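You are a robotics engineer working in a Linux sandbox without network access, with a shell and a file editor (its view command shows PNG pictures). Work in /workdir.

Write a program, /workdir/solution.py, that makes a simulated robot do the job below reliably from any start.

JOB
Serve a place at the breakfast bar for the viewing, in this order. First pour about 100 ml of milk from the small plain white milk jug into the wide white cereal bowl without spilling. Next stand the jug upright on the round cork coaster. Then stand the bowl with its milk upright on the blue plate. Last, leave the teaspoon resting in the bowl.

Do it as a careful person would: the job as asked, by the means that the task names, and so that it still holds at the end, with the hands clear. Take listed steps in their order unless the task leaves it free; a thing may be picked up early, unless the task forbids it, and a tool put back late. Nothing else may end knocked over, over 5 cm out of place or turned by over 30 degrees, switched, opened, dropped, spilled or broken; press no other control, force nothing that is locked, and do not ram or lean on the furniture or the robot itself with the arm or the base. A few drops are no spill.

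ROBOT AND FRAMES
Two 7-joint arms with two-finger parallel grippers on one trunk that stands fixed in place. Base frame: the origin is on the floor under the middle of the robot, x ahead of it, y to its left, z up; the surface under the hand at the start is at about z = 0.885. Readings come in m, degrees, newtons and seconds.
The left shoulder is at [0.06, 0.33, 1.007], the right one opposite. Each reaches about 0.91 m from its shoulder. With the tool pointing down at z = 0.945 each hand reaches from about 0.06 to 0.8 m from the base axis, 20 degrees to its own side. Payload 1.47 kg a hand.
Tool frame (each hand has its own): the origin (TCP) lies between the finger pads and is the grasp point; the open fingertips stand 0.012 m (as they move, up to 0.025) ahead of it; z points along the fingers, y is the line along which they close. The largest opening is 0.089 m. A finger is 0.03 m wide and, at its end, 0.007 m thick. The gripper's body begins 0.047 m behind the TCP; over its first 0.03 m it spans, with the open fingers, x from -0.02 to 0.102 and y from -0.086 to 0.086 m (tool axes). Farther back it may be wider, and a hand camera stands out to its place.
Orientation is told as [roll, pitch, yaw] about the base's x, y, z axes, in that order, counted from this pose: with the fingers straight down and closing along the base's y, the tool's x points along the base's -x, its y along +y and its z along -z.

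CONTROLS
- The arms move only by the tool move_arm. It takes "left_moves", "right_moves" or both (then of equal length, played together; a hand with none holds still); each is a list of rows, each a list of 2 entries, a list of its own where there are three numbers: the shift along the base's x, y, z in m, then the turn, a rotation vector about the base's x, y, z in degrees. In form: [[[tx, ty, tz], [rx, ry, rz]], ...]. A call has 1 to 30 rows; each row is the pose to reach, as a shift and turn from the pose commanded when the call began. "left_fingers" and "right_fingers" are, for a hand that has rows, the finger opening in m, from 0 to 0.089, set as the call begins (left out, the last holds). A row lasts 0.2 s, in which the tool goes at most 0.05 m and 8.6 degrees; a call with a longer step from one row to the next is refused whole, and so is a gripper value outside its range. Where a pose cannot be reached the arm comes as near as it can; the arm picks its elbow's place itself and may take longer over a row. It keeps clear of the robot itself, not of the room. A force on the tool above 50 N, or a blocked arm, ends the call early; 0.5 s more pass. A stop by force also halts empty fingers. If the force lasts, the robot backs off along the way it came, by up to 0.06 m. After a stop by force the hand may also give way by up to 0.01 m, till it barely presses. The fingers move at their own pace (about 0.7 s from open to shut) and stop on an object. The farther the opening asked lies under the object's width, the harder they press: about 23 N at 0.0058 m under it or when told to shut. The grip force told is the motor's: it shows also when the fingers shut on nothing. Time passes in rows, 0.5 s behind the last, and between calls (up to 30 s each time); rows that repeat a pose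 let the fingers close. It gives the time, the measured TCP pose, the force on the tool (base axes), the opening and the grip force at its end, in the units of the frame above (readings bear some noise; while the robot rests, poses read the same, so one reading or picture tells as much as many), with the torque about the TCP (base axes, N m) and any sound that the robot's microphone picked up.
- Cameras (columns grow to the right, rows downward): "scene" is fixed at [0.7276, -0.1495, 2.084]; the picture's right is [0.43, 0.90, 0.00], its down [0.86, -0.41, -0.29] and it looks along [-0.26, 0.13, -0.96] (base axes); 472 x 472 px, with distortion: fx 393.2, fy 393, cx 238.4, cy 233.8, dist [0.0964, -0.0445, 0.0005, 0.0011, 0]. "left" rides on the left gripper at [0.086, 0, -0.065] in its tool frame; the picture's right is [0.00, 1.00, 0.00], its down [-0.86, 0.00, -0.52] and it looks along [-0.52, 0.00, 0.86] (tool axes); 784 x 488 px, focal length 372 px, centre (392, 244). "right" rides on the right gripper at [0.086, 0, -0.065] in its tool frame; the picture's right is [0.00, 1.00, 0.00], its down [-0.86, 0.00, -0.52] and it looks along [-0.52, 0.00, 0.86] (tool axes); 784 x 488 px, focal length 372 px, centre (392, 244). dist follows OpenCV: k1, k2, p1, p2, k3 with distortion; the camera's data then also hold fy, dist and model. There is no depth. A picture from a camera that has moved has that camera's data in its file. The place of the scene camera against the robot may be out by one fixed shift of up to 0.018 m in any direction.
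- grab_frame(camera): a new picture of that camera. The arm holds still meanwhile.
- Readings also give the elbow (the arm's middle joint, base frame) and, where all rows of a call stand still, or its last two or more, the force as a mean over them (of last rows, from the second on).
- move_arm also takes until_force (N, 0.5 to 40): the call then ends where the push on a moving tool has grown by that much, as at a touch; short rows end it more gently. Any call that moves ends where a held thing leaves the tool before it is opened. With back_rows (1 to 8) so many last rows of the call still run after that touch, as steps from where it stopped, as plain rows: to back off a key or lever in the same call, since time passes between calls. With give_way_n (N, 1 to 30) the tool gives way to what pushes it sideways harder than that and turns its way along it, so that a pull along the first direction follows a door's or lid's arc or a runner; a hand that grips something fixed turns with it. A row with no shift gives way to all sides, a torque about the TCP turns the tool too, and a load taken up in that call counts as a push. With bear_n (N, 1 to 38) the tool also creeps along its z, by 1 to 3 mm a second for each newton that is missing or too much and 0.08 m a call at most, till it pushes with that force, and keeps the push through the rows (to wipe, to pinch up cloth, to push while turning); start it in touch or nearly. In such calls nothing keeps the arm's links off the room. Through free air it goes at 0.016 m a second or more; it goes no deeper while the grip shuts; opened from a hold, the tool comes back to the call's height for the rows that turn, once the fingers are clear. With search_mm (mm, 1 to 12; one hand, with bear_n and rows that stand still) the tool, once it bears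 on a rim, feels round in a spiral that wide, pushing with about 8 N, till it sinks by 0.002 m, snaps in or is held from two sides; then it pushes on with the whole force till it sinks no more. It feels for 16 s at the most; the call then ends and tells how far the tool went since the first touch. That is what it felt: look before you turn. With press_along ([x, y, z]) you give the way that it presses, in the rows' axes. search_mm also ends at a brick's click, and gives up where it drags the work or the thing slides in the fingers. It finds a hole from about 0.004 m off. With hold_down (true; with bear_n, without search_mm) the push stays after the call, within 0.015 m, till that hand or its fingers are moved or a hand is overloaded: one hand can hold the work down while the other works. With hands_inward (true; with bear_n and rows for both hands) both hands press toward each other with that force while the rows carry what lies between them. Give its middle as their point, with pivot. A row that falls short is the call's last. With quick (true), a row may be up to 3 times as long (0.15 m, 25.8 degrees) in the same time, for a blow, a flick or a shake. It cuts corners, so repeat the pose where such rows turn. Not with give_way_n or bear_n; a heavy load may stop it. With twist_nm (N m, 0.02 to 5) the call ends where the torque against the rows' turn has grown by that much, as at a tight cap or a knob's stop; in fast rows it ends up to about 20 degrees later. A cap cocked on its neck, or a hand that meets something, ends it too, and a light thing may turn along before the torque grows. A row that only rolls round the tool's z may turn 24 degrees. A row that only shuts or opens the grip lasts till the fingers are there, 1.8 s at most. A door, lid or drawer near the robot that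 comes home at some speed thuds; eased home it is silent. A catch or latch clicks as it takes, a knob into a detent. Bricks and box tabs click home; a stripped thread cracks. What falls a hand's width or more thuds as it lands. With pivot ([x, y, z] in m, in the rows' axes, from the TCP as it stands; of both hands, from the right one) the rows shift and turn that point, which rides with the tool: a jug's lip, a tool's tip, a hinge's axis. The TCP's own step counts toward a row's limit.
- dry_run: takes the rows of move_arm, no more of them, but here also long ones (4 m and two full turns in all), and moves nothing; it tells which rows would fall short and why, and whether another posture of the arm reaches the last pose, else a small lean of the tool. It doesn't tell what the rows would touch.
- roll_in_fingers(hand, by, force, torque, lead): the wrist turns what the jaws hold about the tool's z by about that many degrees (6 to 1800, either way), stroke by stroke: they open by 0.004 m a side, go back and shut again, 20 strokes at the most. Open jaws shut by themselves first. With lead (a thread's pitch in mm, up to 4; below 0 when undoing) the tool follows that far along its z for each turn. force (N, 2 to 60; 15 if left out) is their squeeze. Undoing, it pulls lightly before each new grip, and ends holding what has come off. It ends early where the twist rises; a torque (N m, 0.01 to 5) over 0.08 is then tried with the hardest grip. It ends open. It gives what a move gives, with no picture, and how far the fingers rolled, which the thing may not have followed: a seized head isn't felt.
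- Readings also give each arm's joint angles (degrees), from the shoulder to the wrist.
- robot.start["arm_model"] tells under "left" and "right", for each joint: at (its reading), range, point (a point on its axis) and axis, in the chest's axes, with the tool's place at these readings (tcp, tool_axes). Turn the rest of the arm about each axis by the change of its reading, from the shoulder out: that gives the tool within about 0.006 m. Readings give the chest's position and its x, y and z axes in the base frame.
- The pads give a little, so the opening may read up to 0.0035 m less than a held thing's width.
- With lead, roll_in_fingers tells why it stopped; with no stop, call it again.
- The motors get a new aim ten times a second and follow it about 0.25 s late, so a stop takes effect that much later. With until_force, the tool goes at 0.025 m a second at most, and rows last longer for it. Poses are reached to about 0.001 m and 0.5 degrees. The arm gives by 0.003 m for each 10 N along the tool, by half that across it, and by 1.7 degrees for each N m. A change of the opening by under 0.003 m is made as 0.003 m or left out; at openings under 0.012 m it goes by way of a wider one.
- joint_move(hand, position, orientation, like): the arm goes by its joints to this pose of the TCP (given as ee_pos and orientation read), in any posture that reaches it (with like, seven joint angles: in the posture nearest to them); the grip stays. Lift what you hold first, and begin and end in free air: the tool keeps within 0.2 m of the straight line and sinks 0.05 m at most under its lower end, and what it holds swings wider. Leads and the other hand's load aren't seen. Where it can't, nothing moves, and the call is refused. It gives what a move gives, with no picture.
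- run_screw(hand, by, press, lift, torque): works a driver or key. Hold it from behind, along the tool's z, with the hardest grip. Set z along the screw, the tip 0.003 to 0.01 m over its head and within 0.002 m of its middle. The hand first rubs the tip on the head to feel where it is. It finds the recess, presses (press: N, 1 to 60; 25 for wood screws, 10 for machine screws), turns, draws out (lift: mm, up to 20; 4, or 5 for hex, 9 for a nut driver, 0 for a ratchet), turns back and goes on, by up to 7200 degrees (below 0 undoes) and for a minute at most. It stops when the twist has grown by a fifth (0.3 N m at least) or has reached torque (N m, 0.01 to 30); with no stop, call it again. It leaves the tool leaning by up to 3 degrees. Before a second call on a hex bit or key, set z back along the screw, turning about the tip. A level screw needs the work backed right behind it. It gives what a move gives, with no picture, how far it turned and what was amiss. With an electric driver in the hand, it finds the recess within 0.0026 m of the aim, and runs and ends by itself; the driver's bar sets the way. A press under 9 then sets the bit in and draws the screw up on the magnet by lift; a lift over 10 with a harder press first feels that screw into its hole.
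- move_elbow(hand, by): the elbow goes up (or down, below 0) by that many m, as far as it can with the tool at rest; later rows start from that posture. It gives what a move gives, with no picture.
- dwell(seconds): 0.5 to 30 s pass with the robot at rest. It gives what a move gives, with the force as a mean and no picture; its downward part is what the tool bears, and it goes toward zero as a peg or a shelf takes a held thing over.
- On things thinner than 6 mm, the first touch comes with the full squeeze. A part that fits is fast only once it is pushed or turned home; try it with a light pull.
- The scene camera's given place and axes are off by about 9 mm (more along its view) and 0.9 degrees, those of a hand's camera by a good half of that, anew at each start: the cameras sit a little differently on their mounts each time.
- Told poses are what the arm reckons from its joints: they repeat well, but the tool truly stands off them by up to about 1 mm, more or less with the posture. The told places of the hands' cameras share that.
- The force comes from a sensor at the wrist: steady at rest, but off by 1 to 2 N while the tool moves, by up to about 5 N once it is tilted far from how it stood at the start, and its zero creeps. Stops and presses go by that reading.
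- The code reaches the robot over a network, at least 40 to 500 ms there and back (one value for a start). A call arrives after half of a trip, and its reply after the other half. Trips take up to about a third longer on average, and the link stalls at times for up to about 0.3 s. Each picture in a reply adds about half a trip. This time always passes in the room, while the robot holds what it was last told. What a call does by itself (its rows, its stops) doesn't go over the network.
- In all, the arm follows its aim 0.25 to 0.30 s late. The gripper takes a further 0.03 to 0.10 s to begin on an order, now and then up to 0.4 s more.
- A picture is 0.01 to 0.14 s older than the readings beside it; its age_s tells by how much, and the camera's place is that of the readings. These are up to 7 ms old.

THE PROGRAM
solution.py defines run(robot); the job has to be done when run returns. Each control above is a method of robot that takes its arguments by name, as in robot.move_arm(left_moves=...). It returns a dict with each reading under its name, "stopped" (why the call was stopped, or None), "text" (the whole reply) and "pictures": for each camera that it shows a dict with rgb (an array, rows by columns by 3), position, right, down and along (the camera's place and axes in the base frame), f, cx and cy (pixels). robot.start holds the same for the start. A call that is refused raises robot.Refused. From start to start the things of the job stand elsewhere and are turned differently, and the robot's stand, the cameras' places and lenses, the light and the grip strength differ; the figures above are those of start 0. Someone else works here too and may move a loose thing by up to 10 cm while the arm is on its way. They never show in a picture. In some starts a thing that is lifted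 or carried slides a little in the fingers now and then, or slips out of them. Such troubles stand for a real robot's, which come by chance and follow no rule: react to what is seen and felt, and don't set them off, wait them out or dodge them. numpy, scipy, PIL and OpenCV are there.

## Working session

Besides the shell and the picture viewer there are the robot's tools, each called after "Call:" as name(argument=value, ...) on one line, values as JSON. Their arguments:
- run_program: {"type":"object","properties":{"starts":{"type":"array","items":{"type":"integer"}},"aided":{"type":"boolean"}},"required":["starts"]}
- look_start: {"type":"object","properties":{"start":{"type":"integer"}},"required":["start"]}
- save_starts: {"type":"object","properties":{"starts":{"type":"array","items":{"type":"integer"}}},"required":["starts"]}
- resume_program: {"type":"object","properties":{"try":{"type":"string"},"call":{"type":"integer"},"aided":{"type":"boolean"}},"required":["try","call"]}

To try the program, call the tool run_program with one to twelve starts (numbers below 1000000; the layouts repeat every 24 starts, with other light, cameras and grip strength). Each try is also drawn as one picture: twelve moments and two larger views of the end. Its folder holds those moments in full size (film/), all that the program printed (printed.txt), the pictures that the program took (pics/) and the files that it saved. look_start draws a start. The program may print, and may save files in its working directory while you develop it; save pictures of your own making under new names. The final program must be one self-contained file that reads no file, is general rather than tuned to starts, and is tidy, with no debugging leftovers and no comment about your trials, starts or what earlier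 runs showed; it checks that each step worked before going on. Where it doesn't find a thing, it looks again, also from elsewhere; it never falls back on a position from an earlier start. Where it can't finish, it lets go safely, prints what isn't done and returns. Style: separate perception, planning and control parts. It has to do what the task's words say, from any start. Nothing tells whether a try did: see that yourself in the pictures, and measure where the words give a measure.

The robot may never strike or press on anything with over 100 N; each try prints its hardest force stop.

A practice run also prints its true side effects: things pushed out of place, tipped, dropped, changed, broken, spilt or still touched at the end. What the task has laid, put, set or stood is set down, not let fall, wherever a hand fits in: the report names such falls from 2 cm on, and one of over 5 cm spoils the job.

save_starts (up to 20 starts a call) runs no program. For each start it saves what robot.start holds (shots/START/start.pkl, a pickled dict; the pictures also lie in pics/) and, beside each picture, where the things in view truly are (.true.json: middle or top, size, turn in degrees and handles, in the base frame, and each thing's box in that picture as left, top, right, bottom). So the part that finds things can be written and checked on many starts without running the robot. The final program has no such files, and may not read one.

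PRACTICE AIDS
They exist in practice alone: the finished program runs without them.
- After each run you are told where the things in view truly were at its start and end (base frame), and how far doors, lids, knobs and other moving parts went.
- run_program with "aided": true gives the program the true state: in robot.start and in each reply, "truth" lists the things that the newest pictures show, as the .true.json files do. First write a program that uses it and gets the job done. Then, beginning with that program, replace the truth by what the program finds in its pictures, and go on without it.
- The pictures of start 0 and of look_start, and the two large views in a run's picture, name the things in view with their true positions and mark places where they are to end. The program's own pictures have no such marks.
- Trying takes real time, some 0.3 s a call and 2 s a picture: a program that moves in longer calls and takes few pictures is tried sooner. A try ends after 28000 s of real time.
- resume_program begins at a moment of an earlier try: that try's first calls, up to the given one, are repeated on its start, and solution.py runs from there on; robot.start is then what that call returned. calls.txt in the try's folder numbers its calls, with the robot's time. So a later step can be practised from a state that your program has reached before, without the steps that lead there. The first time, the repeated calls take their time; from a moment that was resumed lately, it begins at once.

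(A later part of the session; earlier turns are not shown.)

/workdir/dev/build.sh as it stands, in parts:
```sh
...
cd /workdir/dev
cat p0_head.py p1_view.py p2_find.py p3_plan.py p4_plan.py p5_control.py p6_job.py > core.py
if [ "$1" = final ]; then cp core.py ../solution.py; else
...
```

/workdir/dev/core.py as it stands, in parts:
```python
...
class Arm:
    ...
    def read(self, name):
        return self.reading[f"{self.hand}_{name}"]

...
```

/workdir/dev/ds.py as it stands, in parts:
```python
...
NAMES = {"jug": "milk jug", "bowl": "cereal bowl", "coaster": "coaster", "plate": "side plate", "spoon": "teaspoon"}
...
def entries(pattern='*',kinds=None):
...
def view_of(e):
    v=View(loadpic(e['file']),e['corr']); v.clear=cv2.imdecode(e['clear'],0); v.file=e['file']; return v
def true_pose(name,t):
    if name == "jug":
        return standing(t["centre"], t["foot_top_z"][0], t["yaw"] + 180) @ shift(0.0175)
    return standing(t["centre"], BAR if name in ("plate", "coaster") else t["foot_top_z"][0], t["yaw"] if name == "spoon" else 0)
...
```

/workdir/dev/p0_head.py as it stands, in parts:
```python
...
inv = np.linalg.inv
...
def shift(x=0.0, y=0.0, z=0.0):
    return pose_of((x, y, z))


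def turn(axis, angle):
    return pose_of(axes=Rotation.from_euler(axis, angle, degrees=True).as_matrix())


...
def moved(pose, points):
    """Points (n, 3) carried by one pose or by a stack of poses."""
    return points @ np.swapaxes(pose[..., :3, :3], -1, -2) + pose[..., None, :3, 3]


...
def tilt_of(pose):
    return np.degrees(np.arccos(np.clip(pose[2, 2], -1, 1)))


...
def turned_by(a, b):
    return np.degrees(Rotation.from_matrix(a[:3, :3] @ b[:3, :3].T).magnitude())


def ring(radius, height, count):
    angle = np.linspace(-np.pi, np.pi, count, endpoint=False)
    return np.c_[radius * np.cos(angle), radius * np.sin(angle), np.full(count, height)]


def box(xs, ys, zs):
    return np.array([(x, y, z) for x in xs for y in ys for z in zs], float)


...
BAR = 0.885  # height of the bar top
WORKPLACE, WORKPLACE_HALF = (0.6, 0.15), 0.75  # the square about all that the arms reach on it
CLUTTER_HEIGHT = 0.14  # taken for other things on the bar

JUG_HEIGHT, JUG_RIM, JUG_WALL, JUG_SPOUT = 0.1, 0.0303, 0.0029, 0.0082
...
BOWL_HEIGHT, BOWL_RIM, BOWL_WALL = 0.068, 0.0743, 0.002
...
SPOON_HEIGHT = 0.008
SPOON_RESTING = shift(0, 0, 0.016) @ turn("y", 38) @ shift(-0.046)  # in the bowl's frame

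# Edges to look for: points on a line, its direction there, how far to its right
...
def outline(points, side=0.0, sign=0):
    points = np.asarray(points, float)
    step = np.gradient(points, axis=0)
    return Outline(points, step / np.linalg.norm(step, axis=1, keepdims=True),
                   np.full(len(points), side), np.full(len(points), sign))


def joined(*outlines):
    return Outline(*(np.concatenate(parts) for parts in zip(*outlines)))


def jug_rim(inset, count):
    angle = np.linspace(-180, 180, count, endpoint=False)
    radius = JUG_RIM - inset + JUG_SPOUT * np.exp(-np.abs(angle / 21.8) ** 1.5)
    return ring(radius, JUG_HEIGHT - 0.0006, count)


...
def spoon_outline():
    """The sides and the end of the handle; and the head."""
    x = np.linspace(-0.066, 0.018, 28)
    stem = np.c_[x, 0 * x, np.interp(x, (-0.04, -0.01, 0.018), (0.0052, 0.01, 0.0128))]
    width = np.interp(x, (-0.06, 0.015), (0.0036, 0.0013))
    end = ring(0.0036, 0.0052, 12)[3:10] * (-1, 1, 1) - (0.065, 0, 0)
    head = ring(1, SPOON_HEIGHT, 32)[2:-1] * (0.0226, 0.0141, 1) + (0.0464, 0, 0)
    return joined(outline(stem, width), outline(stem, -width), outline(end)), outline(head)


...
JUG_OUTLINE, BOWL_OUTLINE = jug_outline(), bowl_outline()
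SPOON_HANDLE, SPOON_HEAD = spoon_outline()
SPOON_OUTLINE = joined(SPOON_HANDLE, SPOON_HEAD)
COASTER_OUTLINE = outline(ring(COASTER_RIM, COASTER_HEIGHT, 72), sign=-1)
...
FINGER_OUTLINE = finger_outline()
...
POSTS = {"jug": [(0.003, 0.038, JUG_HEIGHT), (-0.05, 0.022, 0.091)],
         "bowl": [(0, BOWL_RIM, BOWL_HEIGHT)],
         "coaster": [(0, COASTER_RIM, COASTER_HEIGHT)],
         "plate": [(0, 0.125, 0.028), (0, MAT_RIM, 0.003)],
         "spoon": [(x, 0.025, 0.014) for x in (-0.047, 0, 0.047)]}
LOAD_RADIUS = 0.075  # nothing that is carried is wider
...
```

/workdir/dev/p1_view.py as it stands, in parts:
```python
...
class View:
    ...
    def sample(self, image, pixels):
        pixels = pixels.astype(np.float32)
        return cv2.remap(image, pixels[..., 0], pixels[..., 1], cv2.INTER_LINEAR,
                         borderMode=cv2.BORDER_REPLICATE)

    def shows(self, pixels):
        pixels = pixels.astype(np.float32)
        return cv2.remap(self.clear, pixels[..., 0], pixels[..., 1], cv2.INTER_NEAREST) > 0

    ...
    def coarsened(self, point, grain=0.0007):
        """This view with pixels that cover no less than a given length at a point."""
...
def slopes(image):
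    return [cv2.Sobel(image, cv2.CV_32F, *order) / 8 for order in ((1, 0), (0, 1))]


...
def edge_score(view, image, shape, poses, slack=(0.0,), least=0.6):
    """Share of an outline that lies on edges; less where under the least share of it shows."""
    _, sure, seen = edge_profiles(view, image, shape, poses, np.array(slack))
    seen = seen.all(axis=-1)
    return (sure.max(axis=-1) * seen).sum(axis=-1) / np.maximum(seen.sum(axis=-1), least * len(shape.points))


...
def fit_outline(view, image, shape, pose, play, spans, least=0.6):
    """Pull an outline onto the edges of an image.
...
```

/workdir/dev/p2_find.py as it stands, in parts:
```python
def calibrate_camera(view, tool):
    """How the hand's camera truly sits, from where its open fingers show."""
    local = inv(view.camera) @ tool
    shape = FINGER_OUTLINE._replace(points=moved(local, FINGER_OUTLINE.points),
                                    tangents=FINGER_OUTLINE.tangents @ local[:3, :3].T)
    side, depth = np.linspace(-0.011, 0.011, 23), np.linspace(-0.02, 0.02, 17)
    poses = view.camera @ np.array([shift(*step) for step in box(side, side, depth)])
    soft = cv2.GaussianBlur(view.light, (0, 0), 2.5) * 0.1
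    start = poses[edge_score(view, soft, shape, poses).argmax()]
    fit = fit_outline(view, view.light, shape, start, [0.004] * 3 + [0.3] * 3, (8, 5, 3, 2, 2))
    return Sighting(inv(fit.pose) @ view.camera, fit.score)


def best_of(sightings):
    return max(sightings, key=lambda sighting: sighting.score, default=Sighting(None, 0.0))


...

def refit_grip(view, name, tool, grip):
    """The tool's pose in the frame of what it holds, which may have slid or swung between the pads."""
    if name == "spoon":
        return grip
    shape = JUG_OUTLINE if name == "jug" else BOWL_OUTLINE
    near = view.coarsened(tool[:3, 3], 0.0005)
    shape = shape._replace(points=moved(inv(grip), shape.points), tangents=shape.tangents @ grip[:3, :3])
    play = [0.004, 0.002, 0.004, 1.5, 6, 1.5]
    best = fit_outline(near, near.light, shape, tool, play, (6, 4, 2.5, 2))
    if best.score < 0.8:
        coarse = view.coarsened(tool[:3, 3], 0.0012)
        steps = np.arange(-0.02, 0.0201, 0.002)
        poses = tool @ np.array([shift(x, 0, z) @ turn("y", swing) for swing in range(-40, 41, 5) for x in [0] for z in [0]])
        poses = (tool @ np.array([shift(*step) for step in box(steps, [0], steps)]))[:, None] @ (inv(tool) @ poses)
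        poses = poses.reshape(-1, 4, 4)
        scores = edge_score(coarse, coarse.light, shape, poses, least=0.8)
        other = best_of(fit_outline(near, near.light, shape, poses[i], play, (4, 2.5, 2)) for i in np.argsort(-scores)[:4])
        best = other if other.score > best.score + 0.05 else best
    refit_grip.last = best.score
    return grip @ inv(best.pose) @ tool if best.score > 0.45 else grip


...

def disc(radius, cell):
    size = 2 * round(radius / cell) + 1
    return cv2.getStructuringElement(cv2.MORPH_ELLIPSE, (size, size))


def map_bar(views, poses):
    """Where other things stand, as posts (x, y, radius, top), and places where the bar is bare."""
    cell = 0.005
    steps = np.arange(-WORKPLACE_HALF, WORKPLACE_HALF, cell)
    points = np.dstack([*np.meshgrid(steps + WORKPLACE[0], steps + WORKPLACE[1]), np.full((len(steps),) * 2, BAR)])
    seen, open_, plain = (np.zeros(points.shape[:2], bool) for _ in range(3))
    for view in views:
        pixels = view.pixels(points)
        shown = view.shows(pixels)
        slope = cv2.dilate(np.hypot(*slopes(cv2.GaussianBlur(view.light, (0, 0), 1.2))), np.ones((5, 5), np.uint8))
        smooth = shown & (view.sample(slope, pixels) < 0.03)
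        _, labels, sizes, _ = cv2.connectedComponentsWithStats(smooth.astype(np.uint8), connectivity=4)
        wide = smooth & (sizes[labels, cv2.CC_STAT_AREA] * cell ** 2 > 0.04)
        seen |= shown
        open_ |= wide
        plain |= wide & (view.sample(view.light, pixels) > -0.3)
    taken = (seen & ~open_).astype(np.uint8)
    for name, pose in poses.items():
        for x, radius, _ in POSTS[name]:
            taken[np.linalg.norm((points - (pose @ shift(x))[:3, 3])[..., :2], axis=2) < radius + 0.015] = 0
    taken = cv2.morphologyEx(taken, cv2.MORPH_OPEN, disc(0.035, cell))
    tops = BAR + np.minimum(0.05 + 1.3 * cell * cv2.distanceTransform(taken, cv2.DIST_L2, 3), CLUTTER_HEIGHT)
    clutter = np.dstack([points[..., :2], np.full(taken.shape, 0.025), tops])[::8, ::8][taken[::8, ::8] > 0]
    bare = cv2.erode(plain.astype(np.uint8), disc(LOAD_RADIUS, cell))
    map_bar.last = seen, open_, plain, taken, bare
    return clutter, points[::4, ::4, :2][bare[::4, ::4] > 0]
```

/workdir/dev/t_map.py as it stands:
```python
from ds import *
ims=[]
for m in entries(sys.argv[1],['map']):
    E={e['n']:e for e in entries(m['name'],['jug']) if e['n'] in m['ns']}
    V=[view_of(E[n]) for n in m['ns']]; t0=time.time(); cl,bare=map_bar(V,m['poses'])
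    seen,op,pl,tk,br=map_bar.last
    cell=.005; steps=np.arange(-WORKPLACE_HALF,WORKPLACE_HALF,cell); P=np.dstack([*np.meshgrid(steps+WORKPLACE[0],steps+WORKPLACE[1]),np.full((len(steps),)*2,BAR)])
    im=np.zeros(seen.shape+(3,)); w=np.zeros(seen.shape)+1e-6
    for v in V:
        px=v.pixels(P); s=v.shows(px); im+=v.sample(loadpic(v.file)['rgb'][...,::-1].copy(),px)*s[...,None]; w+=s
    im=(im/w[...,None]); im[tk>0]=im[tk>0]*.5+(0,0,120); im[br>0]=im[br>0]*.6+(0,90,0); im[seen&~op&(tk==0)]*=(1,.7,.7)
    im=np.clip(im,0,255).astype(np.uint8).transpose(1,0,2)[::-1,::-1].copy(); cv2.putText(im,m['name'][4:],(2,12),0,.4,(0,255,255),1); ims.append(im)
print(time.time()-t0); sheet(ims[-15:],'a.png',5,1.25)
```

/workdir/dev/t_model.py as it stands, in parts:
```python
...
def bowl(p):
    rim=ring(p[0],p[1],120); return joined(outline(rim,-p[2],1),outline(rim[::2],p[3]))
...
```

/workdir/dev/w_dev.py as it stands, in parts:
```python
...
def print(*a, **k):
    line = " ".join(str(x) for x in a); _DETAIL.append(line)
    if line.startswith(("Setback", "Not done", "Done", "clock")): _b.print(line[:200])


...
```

View /workdir/pics/a.png

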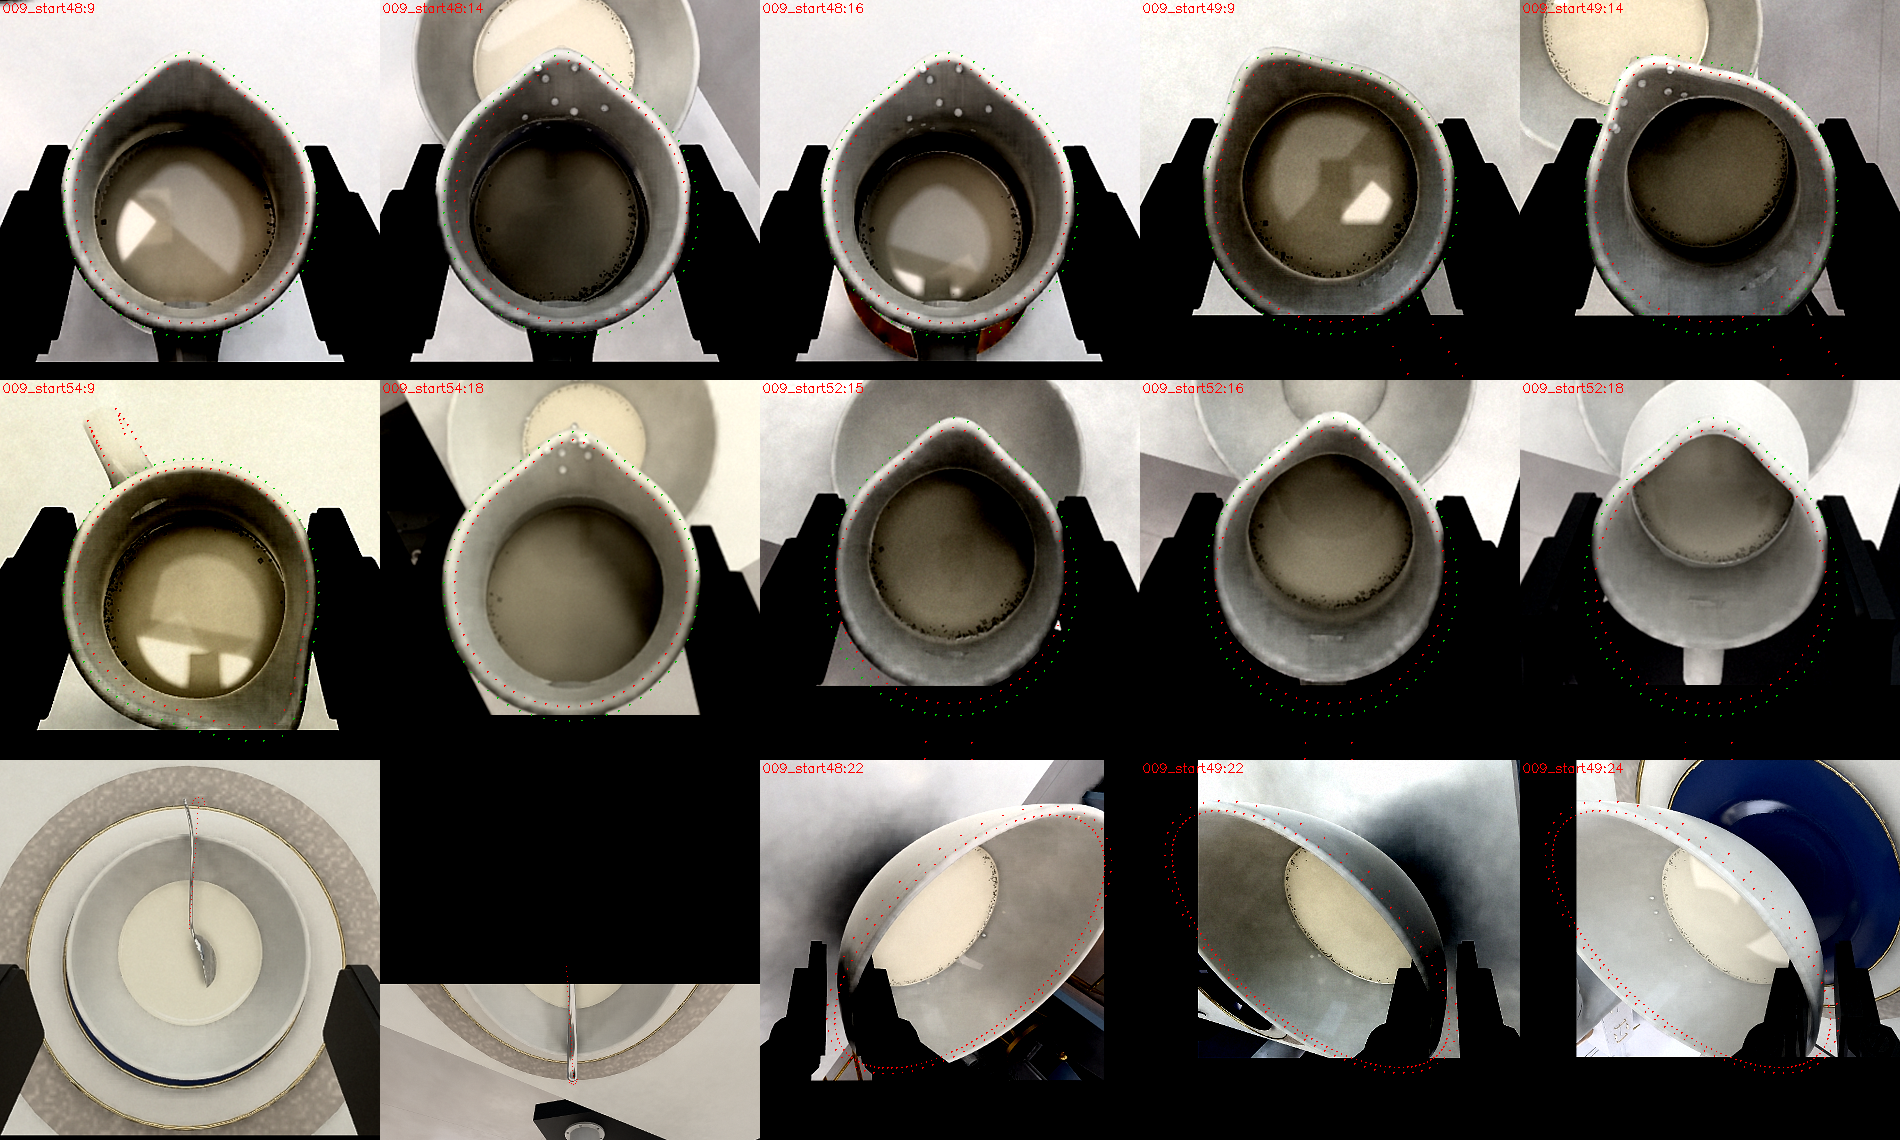

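```bash
cd /workdir/dev; python3 - <<'E'
s=open('p2_find.py').read()
a=s.index('def refit_grip'); b=s.index('def disc(')
s=s[:a]+'''def refit_jug(view, tool, grip):
    """The tool's pose in the frame of the held jug, which may have slid or swung between the pads."""
    view = copy.copy(view)
    view.clear = np.ones_like(view.clear)  # the rim shows in front of the fingers
    shape = carried(inv(grip), JUG_MOUTH)
    steps = np.linspace(-0.016, 0.016, 17)
    changes = box(steps, steps, range(-36, 37, 4))
    poses = tool @ np.array([shift(x, 0, z) for x, z in box(steps, steps, [0])[:, :2]])[:, None] @ np.array(
        [turn("y", swing) for swing in range(-36, 37, 4)])
    coarse, near = (view.coarsened(tool[:3, 3], grain) for grain in (0.001, 0.0005))
    poses = poses.reshape(-1, 4, 4)
    likely = edge_score(coarse, coarse.light, shape, poses) - np.abs(changes) @ (2, 2, 0.001)
    best = best_of(fit_outline(near, near.light, shape, pose, [0.003, 0.0015, 0.003, 1, 4, 1], (4, 2.5, 2))
                   for pose in [tool, *poses[np.argsort(-likely)[:3]]])
    refit_jug.last = best.score
    return grip @ inv(best.pose) @ tool if best.score > 0.5 else grip


def shows_spoon_in(view, bowl):
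    """Whether a thin, dark thing crosses the inside of the bowl toward its rim."""
    near = view.coarsened(bowl[:3, 3] + (0, 0, BOWL_HEIGHT), 0.001)
    pixels = near.pixels(np.array([moved(bowl, ring(radius, BOWL_HEIGHT, 400))
                                   for radius in np.linspace(0.04, 0.066, 14)]))
    light, seen = near.sample(near.light, pixels), near.shows(pixels)
    beside = np.minimum(np.roll(light, 8, axis=1), np.roll(light, -8, axis=1))
    shows_spoon_in.last = np.median(((beside - light) * seen).max(axis=1))
    return np.median(((beside - light) * seen).max(axis=1)) > 0.15


'''+s[b:]
a=s.index('def map_bar')
s=s[:a]+'''def map_bar(views, poses):
    """Where other things stand, as posts (x, y, radius, top), and places where the bar is bare."""
    cell = 0.005
    steps = np.arange(-WORKPLACE_HALF, WORKPLACE_HALF, cell)
    xy = np.stack(np.meshgrid(steps, steps), -1) + WORKPLACE
    points = np.dstack([xy, np.full(xy.shape[:2], BAR)])
    edged, empty, plain = np.zeros((3, *xy.shape[:2]), bool)
    for view in views:
        pixels = view.pixels(points)
        slope = np.hypot(*slopes(cv2.GaussianBlur(view.light, (0, 0), 1.2)))
        slope = view.sample(cv2.dilate(slope, np.ones((5, 5), np.uint8)), pixels)
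        smooth = view.shows(pixels) & (slope < 0.03)
        _, labels, sizes, _ = cv2.connectedComponentsWithStats(smooth.astype(np.uint8), connectivity=4)
        wide = smooth & (sizes[labels, cv2.CC_STAT_AREA] * cell ** 2 > 0.04)
        edged |= view.shows(pixels) & (slope > 0.05)
        empty |= wide
        plain |= wide & (view.sample(view.light, pixels) > -0.3)
    edged &= ~empty & (xy[..., 0] > ROBOT_FRONT)
    for name, pose in poses.items():
        for x, radius, _ in POSTS[name]:
            edged &= np.linalg.norm(xy - (pose @ shift(x))[:2, 3], axis=2) > radius + 0.015
    solid = cv2.morphologyEx(edged.astype(np.uint8), cv2.MORPH_CLOSE, disc(0.03, cell))
    solid = cv2.morphologyEx(solid, cv2.MORPH_OPEN, disc(0.03, cell))
    for contour in cv2.findContours(solid, cv2.RETR_EXTERNAL, cv2.CHAIN_APPROX_SIMPLE)[0]:
        cv2.fillConvexPoly(solid, cv2.convexHull(contour), 1)
    tops = BAR + np.minimum(0.06 + 1.5 * cell * cv2.distanceTransform(solid, cv2.DIST_L2, 3), CLUTTER_HEIGHT)
    clutter = np.dstack([xy, np.full(solid.shape, 0.028), tops])[::8, ::8][solid[::8, ::8] > 0]
    bare = cv2.erode((plain & (solid == 0)).astype(np.uint8), disc(LOAD_RADIUS, cell))
    map_bar.last = empty|edged, empty, plain, solid, bare
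    return clutter, xy[::4, ::4][bare[::4, ::4] > 0]
'''
s=s.replace('''    local = inv(view.camera) @ tool
    shape = FINGER_OUTLINE._replace(points=moved(local, FINGER_OUTLINE.points),
                                    tangents=FINGER_OUTLINE.tangents @ local[:3, :3].T)
''','''    shape = carried(inv(view.camera) @ tool, FINGER_OUTLINE)
''')
open('p2_find.py','w').write(s)
s=open('p0_head.py').read()
s=s.replace('''def jug_rim(''','''def carried(pose, shape):
    return shape._replace(points=moved(pose, shape.points), tangents=shape.tangents @ pose[:3, :3].T)


def jug_rim(''').replace('''SPOON_HANDLE, SPOON_HEAD = spoon_outline()
SPOON_OUTLINE = joined(SPOON_HANDLE, SPOON_HEAD)''','''JUG_MOUTH = joined(outline(jug_rim(JUG_WALL, 60), sign=1), outline(jug_rim(0.0018, 60) - (0, 0, 0.001), 0.0018))
SPOON_OUTLINE = spoon_outline()''').replace('''    """The sides and the end of the handle; and the head."""
''','').replace("outline(end)), outline(head)","outline(end), outline(head))").replace('''CLUTTER_HEIGHT =''','''ROBOT_FRONT = 0.27  # nearer than this, the robot's own body shows beside the bar
CLUTTER_HEIGHT =''').replace('''SPOON_RESTING = shift(0, 0, 0.016) @ turn("y", 38) @ shift(-0.046)  # in the bowl's frame
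''','')
open('p0_head.py','w').write(s)
E
python3 t_map.py '0*'
cat > t_refit.py <<'E'
from ds import *
for e in entries(sys.argv[1],['grip']):
    name,tool,grip=e['args']
    if name!='jug' or (e['name'][-2:]=='52' and e['n']>21) or (e['name']=='008_start48' and e['n']>13): continue
    v=view_of(e); t0=time.time(); g=refit_jug(v,tool,grip); t=e['truth'].get(NAMES[name]); P=tool@inv(g); P0=tool@inv(grip)
    dz=(moved(P,np.array([[-.0175,0,.05]]))[0,2]-np.mean(t['foot_top_z']))*1000 if t else 0
    print(e['name'][4:],e['n'],f's{refit_jug.last:.2f}',f'turn {turned_by(P,P0):.1f} tilt {tilt_of(P):.1f} vs',t and t['tilt'],f'dz {dz:.1f} dtcp {((g-grip)[:3,3]*1000).round(1)}',end=' | ')
print(time.time()-t0)
E
python3 t_refit.py '0*'
python3 - <<'E'
from ds import *
for e in entries('0*',['inbowl']):
    v=view_of(e); r=shows_spoon_in(v,e['args'][0]); print(e['name'],r,round(shows_spoon_in.last,2),end='; ')
print()
for e in entries('009*',['bowl']):
    if e['args'][1]<.5 and e['n'] in (18,25,30): v=view_of(e); shows_spoon_in(v,true_pose('bowl',e['truth'][NAMES['bowl']])); print(e['name'][-2:],e['n'],round(shows_spoon_in.last,2),end='; ')
print()
for e in entries('009*',['grip']):
    name,tool,grip=e['args']
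    if name=='bowl':
        t=e['truth'].get(NAMES['bowl']); print(e['name'][-2:],round(np.linalg.norm(tool[:2,3]-t['centre'][:2]),4),round(tool[2,3]-t['foot_top_z'][0],4),t['tilt'],end='; ')
E
```

```text
0.12525677680969238
start48 7 s0.84 turn 2.0 tilt 2.1 vs 0 dz 1.2 dtcp [-1.  0. -1.] | start48 8 s0.93 turn 1.5 tilt 1.4 vs 0 dz 1.9 dtcp [-1.  -1.6 -1.3] | start48 9 s0.77 turn 6.8 tilt 13.3 vs 8 dz -12.6 dtcp [-7.2 -0.1 15.9] | start48 10 s0.83 turn 2.1 tilt 18.2 vs 11 dz 4.8 dtcp [-6.7  0.2  5.6] | start48 11 s0.83 turn 7.2 tilt 13.3 vs 15 dz -1.6 dtcp [-6.5 -0.8 11.1] | start48 12 s0.84 turn 0.4 tilt 20.4 vs 15 dz 5.8 dtcp [-8.7  0.4  5.4] | start48 13 s0.83 turn 2.2 tilt 22.2 vs 16 dz 7.5 dtcp [-9.1  0.   5. ] | start51 7 s0.90 turn 13.5 tilt 13.6 vs 0 dz -3.4 dtcp [-1.5  0.7 -0.1] | start51 10 s0.92 turn 9.3 tilt 9.3 vs 0 dz 4.9 dtcp [-0.9  0.8 -2.9] | start51 11 s0.95 turn 3.3 tilt 3.3 vs 0 dz 2.5 dtcp [-1.4  0.1 -1.9] | start51 12 s0.96 turn 7.7 tilt 27.5 vs 20 dz 5.9 dtcp [-1.1  0.3 -2.4] | start51 13 s0.96 turn 7.7 tilt 28.0 vs 20 dz 5.9 dtcp [-1.6 -0.1 -2.9] | start51 14 s0.95 turn 9.3 tilt 29.3 vs 20 dz 7.1 dtcp [-1.1  0.5 -3.1] | start51 15 s0.94 turn 10.2 tilt 29.9 vs 20 dz 7.6 dtcp [-1.1  0.4 -2.8] | start51 16 s0.90 turn 10.7 tilt 11.0 vs 0 dz -2.1 dtcp [-1.1 -0.1  0.9] | start51 17 s0.90 turn 10.4 tilt 10.5 vs 0 dz 5.2 dtcp [-1.2  0.3 -3.2] | start48 9 s0.87 turn 4.4 tilt 4.5 vs 0 dz 2.0 dtcp [ 0.  -0.4 -1.9] | start48 10 s0.96 turn 3.2 tilt 3.3 vs 0 dz 2.6 dtcp [-0.4 -1.6 -1.5] | start48 11 s0.94 turn 3.2 tilt 22.9 vs 20 dz 3.8 dtcp [-0.4 -1.9 -1.6] | start48 12 s0.94 turn 3.1 tilt 23.5 vs 20 dz 3.5 dtcp [-0.1 -1.6 -2. ] | start48 13 s0.93 turn 3.4 tilt 23.6 vs 20 dz 3.3 dtcp [-0.2 -1.4 -1.7] | start48 14 s0.90 turn 3.5 tilt 23.8 vs 20 dz 4.1 dtcp [-0.1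 -1.9 -1.9] | start48 15 s0.93 turn 3.6 tilt 3.6 vs 0 dz 1.3 dtcp [-0.7 -0.2  1.3] | start48 16 s0.88 turn 4.5 tilt 4.5 vs 0 dz 4.6 dtcp [-0.2 -0.7 -1.1] | start49 9 s0.90 turn 15.4 tilt 15.4 vs 0 dz 7.0 dtcp [ 0.2 -0.7 -2.6] | start49 10 s0.92 turn 0.8 tilt 0.9 vs 0 dz 0.0 dtcp [-0.9  0.5 -0.5] | start49 11 s0.92 turn 8.9 tilt 28.3 vs 20 dz 5.7 dtcp [-0.5  0.5 -2.8] | start49 12 s0.89 turn 6.9 tilt 26.5 vs 18 dz 5.5 dtcp [ 0.4 -0.1 -2. ] | start49 13 s0.89 turn 3.7 tilt 23.5 vs 15 dz 4.4 dtcp [ 1.  -0.4 -1.2] | start49 14 s0.89 turn 1.9 tilt 21.9 vs 16 dz 4.0 dtcp [ 1.1 -0.4 -0.8] | start49 15 s0.93 turn 7.9 tilt 8.1 vs 6 dz 4.5 dtcp [ 0.9 -0.7 -1.8] | start49 16 s0.84 turn 14.1 tilt 14.0 vs 6 dz 7.2 dtcp [ 1.5 -0.9 -1.4] | start50 9 s0.93 turn 6.7 tilt 6.8 vs 0 dz 4.9 dtcp [-1.6 -0.5 -3.1] | start50 10 s0.95 turn 4.9 tilt 4.8 vs 0 dz 4.4 dtcp [-1.4 -0.6 -2.7] | start50 11 s0.95 turn 5.3 tilt 25.3 vs 20 dz 5.2 dtcp [-1.3 -0.6 -2.7] | start50 12 s0.96 turn 6.6 tilt 27.0 vs 21 dz 6.2 dtcp [-1.4 -0.6 -2.5] | start50 13 s0.95 turn 6.6 tilt 26.6 vs 20 dz 6.0 dtcp [-1.6 -0.3 -2.6] | start50 14 s0.95 turn 6.1 tilt 26.1 vs 20 dz 5.8 dtcp [-1.6 -0.3 -2.3] | start50 15 s0.92 turn 6.8 tilt 6.5 vs 0 dz 5.1 dtcp [-1.7 -1.  -3.3] | start50 16 s0.90 turn 5.7 tilt 6.0 vs 0 dz 4.7 dtcp [-1.9 -0.6 -2.5] | start52 9 s0.81 turn 16.4 tilt 16.5 vs 0 dz -3.1 dtcp [ 1.1 -0.9 -2.5] | start52 14 s0.92 turn 7.5 tilt 7.6 vs 0 dz 5.4 dtcp [-1.6 -0.3 -3.1] | start52 15 s0.90 turn 1.5 tilt 1.6 vs 3 dz 2.4 dtcp [-2.5 -0.1  7.1] | start52 16 s0.91 turn 3.3 tilt 23.3 vs 6 dz 9.3 dtcp [-4.4 -0.5  6.5] | start52 17 s0.88 turn 30.7 tilt 50.9 vs 8 dz 32.9 dtcp [-5.1 -0.1  0.4] | start52 18 s0.79 turn 36.1 tilt 16.1 vs 14 dz 1.9 dtcp [-2.4 -0.4 11.7] | start52 19 s0.79 turn 35.0 tilt 54.8 vs 14 dz 37.3 dtcp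 [-5.8 -0.1 -1.1] | start52 20 s0.82 turn 33.6 tilt 53.5 vs 14 dz 35.9 dtcp [-7.5 -0.  -0. ] | start52 21 s0.86 turn 12.6 tilt 12.5 vs 14 dz 10.2 dtcp [-6.7 -0.5  5.9] | start54 9 s0.86 turn 1.4 tilt 1.6 vs 0 dz 0.1 dtcp [-0.8  0.6 -0.7] | start54 14 s0.91 turn 5.1 tilt 5.1 vs 0 dz 3.0 dtcp [-0.5 -0.1 -2.3] | start54 15 s0.94 turn 4.1 tilt 4.3 vs 0 dz 2.3 dtcp [-0.1  0.5 -2.2] | start54 16 s0.93 turn 5.6 tilt 25.1 vs 20 dz 4.4 dtcp [ 0.4  0.4 -2.2] | start54 17 s0.92 turn 3.4 tilt 23.5 vs 20 dz 3.0 dtcp [ 0.1  0.4 -1.2] | start54 18 s0.90 turn 4.9 tilt 25.2 vs 20 dz 3.9 dtcp [ 0.1  0.3 -1.8] | start54 19 s0.91 turn 3.6 tilt 23.5 vs 20 dz 2.8 dtcp [-0.   0.4 -1.5] | start54 20 s0.89 turn 3.4 tilt 3.7 vs 0 dz 2.7 dtcp [ 0.4  1.1 -2.4] | start54 21 s0.87 turn 4.6 tilt 4.6 vs 0 dz 3.5 dtcp [ 0.7  1.3 -1.5] | start55 9 s0.81 turn 7.3 tilt 7.4 vs 1 dz -1.0 dtcp [-0.6 -1.2 -2.2] | start55 14 s0.87 turn 7.8 tilt 7.9 vs 0 dz 3.6 dtcp [-1.  -0.  -1.8] | start55 15 s0.93 turn 2.2 tilt 2.3 vs 0 dz 2.2 dtcp [-1.5 -0.2 -1.1] | start55 16 s0.86 turn 0.6 tilt 20.4 vs 20 dz 1.1 dtcp [-1.5  0.1 -0.1] | start55 17 s0.86 turn 1.1 tilt 21.4 vs 20 dz 1.1 dtcp [-1.4 -0.5 -0.6] | start55 18 s0.85 turn 3.3 tilt 23.3 vs 20 dz 2.7 dtcp [-1.6 -0.  -1. ] | start55 19 s0.83 turn 2.0 tilt 22.3 vs 20 dz 1.9 dtcp [-1.2 -0.5 -0.7] | start55 20 s0.89 turn 6.2 tilt 6.2 vs 0 dz -0.7 dtcp [-3.2  0.1  0.4] | start55 21 s0.89 turn 12.2 tilt 12.2 vs 0 dz 6.0 dtcp [-2.4  0.4 -2.8] | 0.2142643928527832
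008_start51 True 0.61; 009_start48 True 0.64; 009_start49 True 0.46; 009_start50 True 0.64; 009_start54 False 0.08; 009_start55 True 0.36; 
48 18 0.06; 48 25 0.04; 49 18 0.1; 49 25 0.12; 50 18 0.07; 50 25 0.07; 52 18 0.02; 52 25 0.02; 52 30 0.02; 54 18 0.02; 54 25 0.06; 54 30 0.06; 55 18 0.02; 55 25 0.06; 55 30 0.06; 
48 0.0747 0.0624 1; 48 0.0743 0.0618 1; 48 0.0747 0.0617 1; 49 0.0744 0.0608 1; 49 0.0743 0.0617 1; 49 0.0741 0.0613 0; 50 0.0738 0.0616 1; 50 0.0743 0.0616 1; 50 0.0746 0.0613 1; 54 0.0738 0.0617 1; 54 0.0741 0.0619 1; 54 0.0739 0.062 1; 55 0.0741 0.061 1; 55 0.0739 0.0608 0; 55 0.0735 0.0617 0; 
```

View /workdir/pics/a.png

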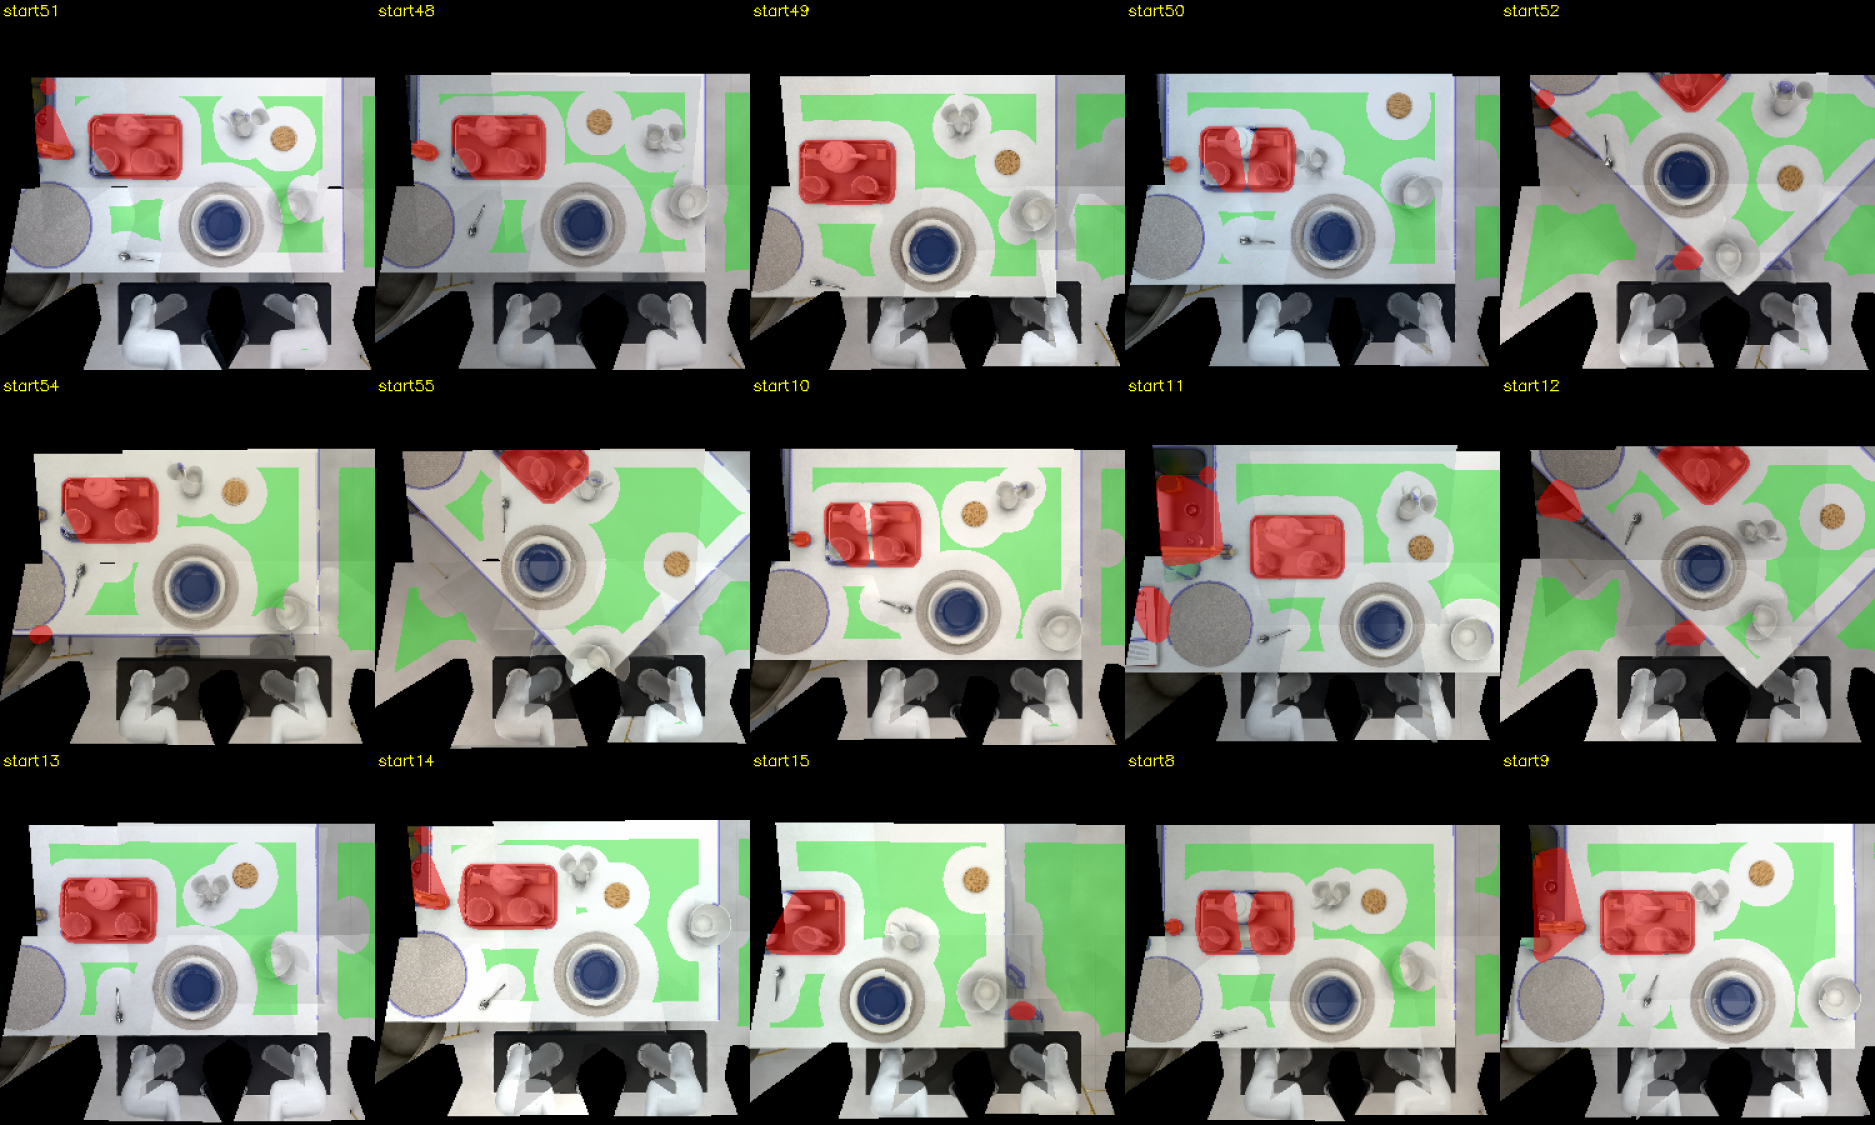

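```bash
cd /workdir/dev; ls -la; cat build.sh; wc -l p*.py w_dev.py
```

```text
total 280
drwxr-xr-x 2 agent agent  4096 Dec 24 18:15 .
drwxr-xr-x 7 agent agent  4096 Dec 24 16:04 ..
-rwxr-xr-x 1 agent agent   611 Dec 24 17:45 build.sh
-rw-r--r-- 1 agent agent 61981 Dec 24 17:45 core.py
-rw-r--r-- 1 agent agent  3226 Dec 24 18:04 ds.py
-rw-r--r-- 1 agent agent  1752 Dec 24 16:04 ex1.py
-rw-r--r-- 1 agent agent  2345 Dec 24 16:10 ex2.py
-rw-r--r-- 1 agent agent  1647 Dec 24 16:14 ex3.py
-rw-r--r-- 1 agent agent  2859 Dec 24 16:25 ex4.py
-rw-r--r-- 1 agent agent  2377 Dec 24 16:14 exlib.py
-rw-r--r-- 1 agent agent  1837 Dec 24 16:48 fingerfit.py
-rw-r--r-- 1 agent agent  1999 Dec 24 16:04 kin.py
-rw-r--r-- 1 agent agent  1629 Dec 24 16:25 model9.py
-rw-r--r-- 1 agent agent   542 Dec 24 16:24 mos.py
-rw-r--r-- 1 agent agent  8509 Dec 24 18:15 p0_head.py
-rw-r--r-- 1 agent agent 10559 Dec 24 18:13 p1_view.py
-rw-r--r-- 1 agent agent 11934 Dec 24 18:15 p2_find.py
-rw-r--r-- 1 agent agent  7212 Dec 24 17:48 p2_old.py.txt
-rw-r--r-- 1 agent agent  5246 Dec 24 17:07 p3_plan.py
-rw-r--r-- 1 agent agent 13014 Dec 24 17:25 p4_plan.py
-rw-r--r-- 1 agent agent  4941 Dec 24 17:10 p5_control.py
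-rw-r--r-- 1 agent agent 15047 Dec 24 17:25 p6_job.py
-rw-r--r-- 1 agent agent  1379 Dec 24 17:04 t_chain.py
-rw-r--r-- 1 agent agent   604 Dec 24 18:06 t_false.py
-rw-r--r-- 1 agent agent  2570 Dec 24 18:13 t_find.py
-rw-r--r-- 1 agent agent  1242 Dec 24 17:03 t_grips.py
-rw-r--r-- 1 agent agent  1467 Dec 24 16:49 t_hand.py
-rw-r--r-- 1 agent agent   939 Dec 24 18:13 t_map.py
-rw-r--r-- 1 agent agent  1049 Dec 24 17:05 t_milk0.py
-rw-r--r-- 1 agent agent  2038 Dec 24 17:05 t_milk1.py
-rw-r--r-- 1 agent agent  2739 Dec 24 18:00 t_model.py
-rw-r--r-- 1 agent agent   798 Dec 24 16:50 t_pl.py
-rw-r--r-- 1 agent agent  1927 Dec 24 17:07 t_plan.py
-rw-r--r-- 1 agent agent   628 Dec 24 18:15 t_refit.py
-rw-r--r-- 1 agent agent   957 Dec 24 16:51 t_scene.py
-rw-r--r-- 1 agent agent   861 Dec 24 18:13 t_show.py
-rw-r--r-- 1 agent agent  2771 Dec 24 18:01 t_sp.py
-rw-r--r-- 1 agent agent  1319 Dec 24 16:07 util.py
-rw-r--r-- 1 agent agent  6288 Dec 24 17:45 w_dev.py
#!/bin/bash
# build.sh truth|survey|dev|weigh|final
cd /workdir/dev
cat p0_head.py p1_view.py p2_find.py p3_plan.py p4_plan.py p5_control.py p6_job.py > core.py
if [ "$1" = final ]; then cp core.py ../solution.py; else
 { cat core.py; echo; echo "USE_TRUTH = $([ $1 = truth -o $1 = survey ] && echo True || echo False)"; echo "SURVEY_ONLY = $([ $1 = survey ] && echo True || echo False)"; echo "WEIGH = $([ $1 = dev ] && echo False || echo True)"; cat w_dev.py; } > ../solution.py; fi
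python3 -c "import sys; sys.dont_write_bytecode=True; sys.path.insert(0,'/workdir'); import solution" && wc -l ../solution.py
  213 p0_head.py
  212 p1_view.py
  220 p2_find.py
   98 p3_plan.py
  251 p4_plan.py
  120 p5_control.py
  358 p6_job.py
  144 w_dev.py
 1616 total
```

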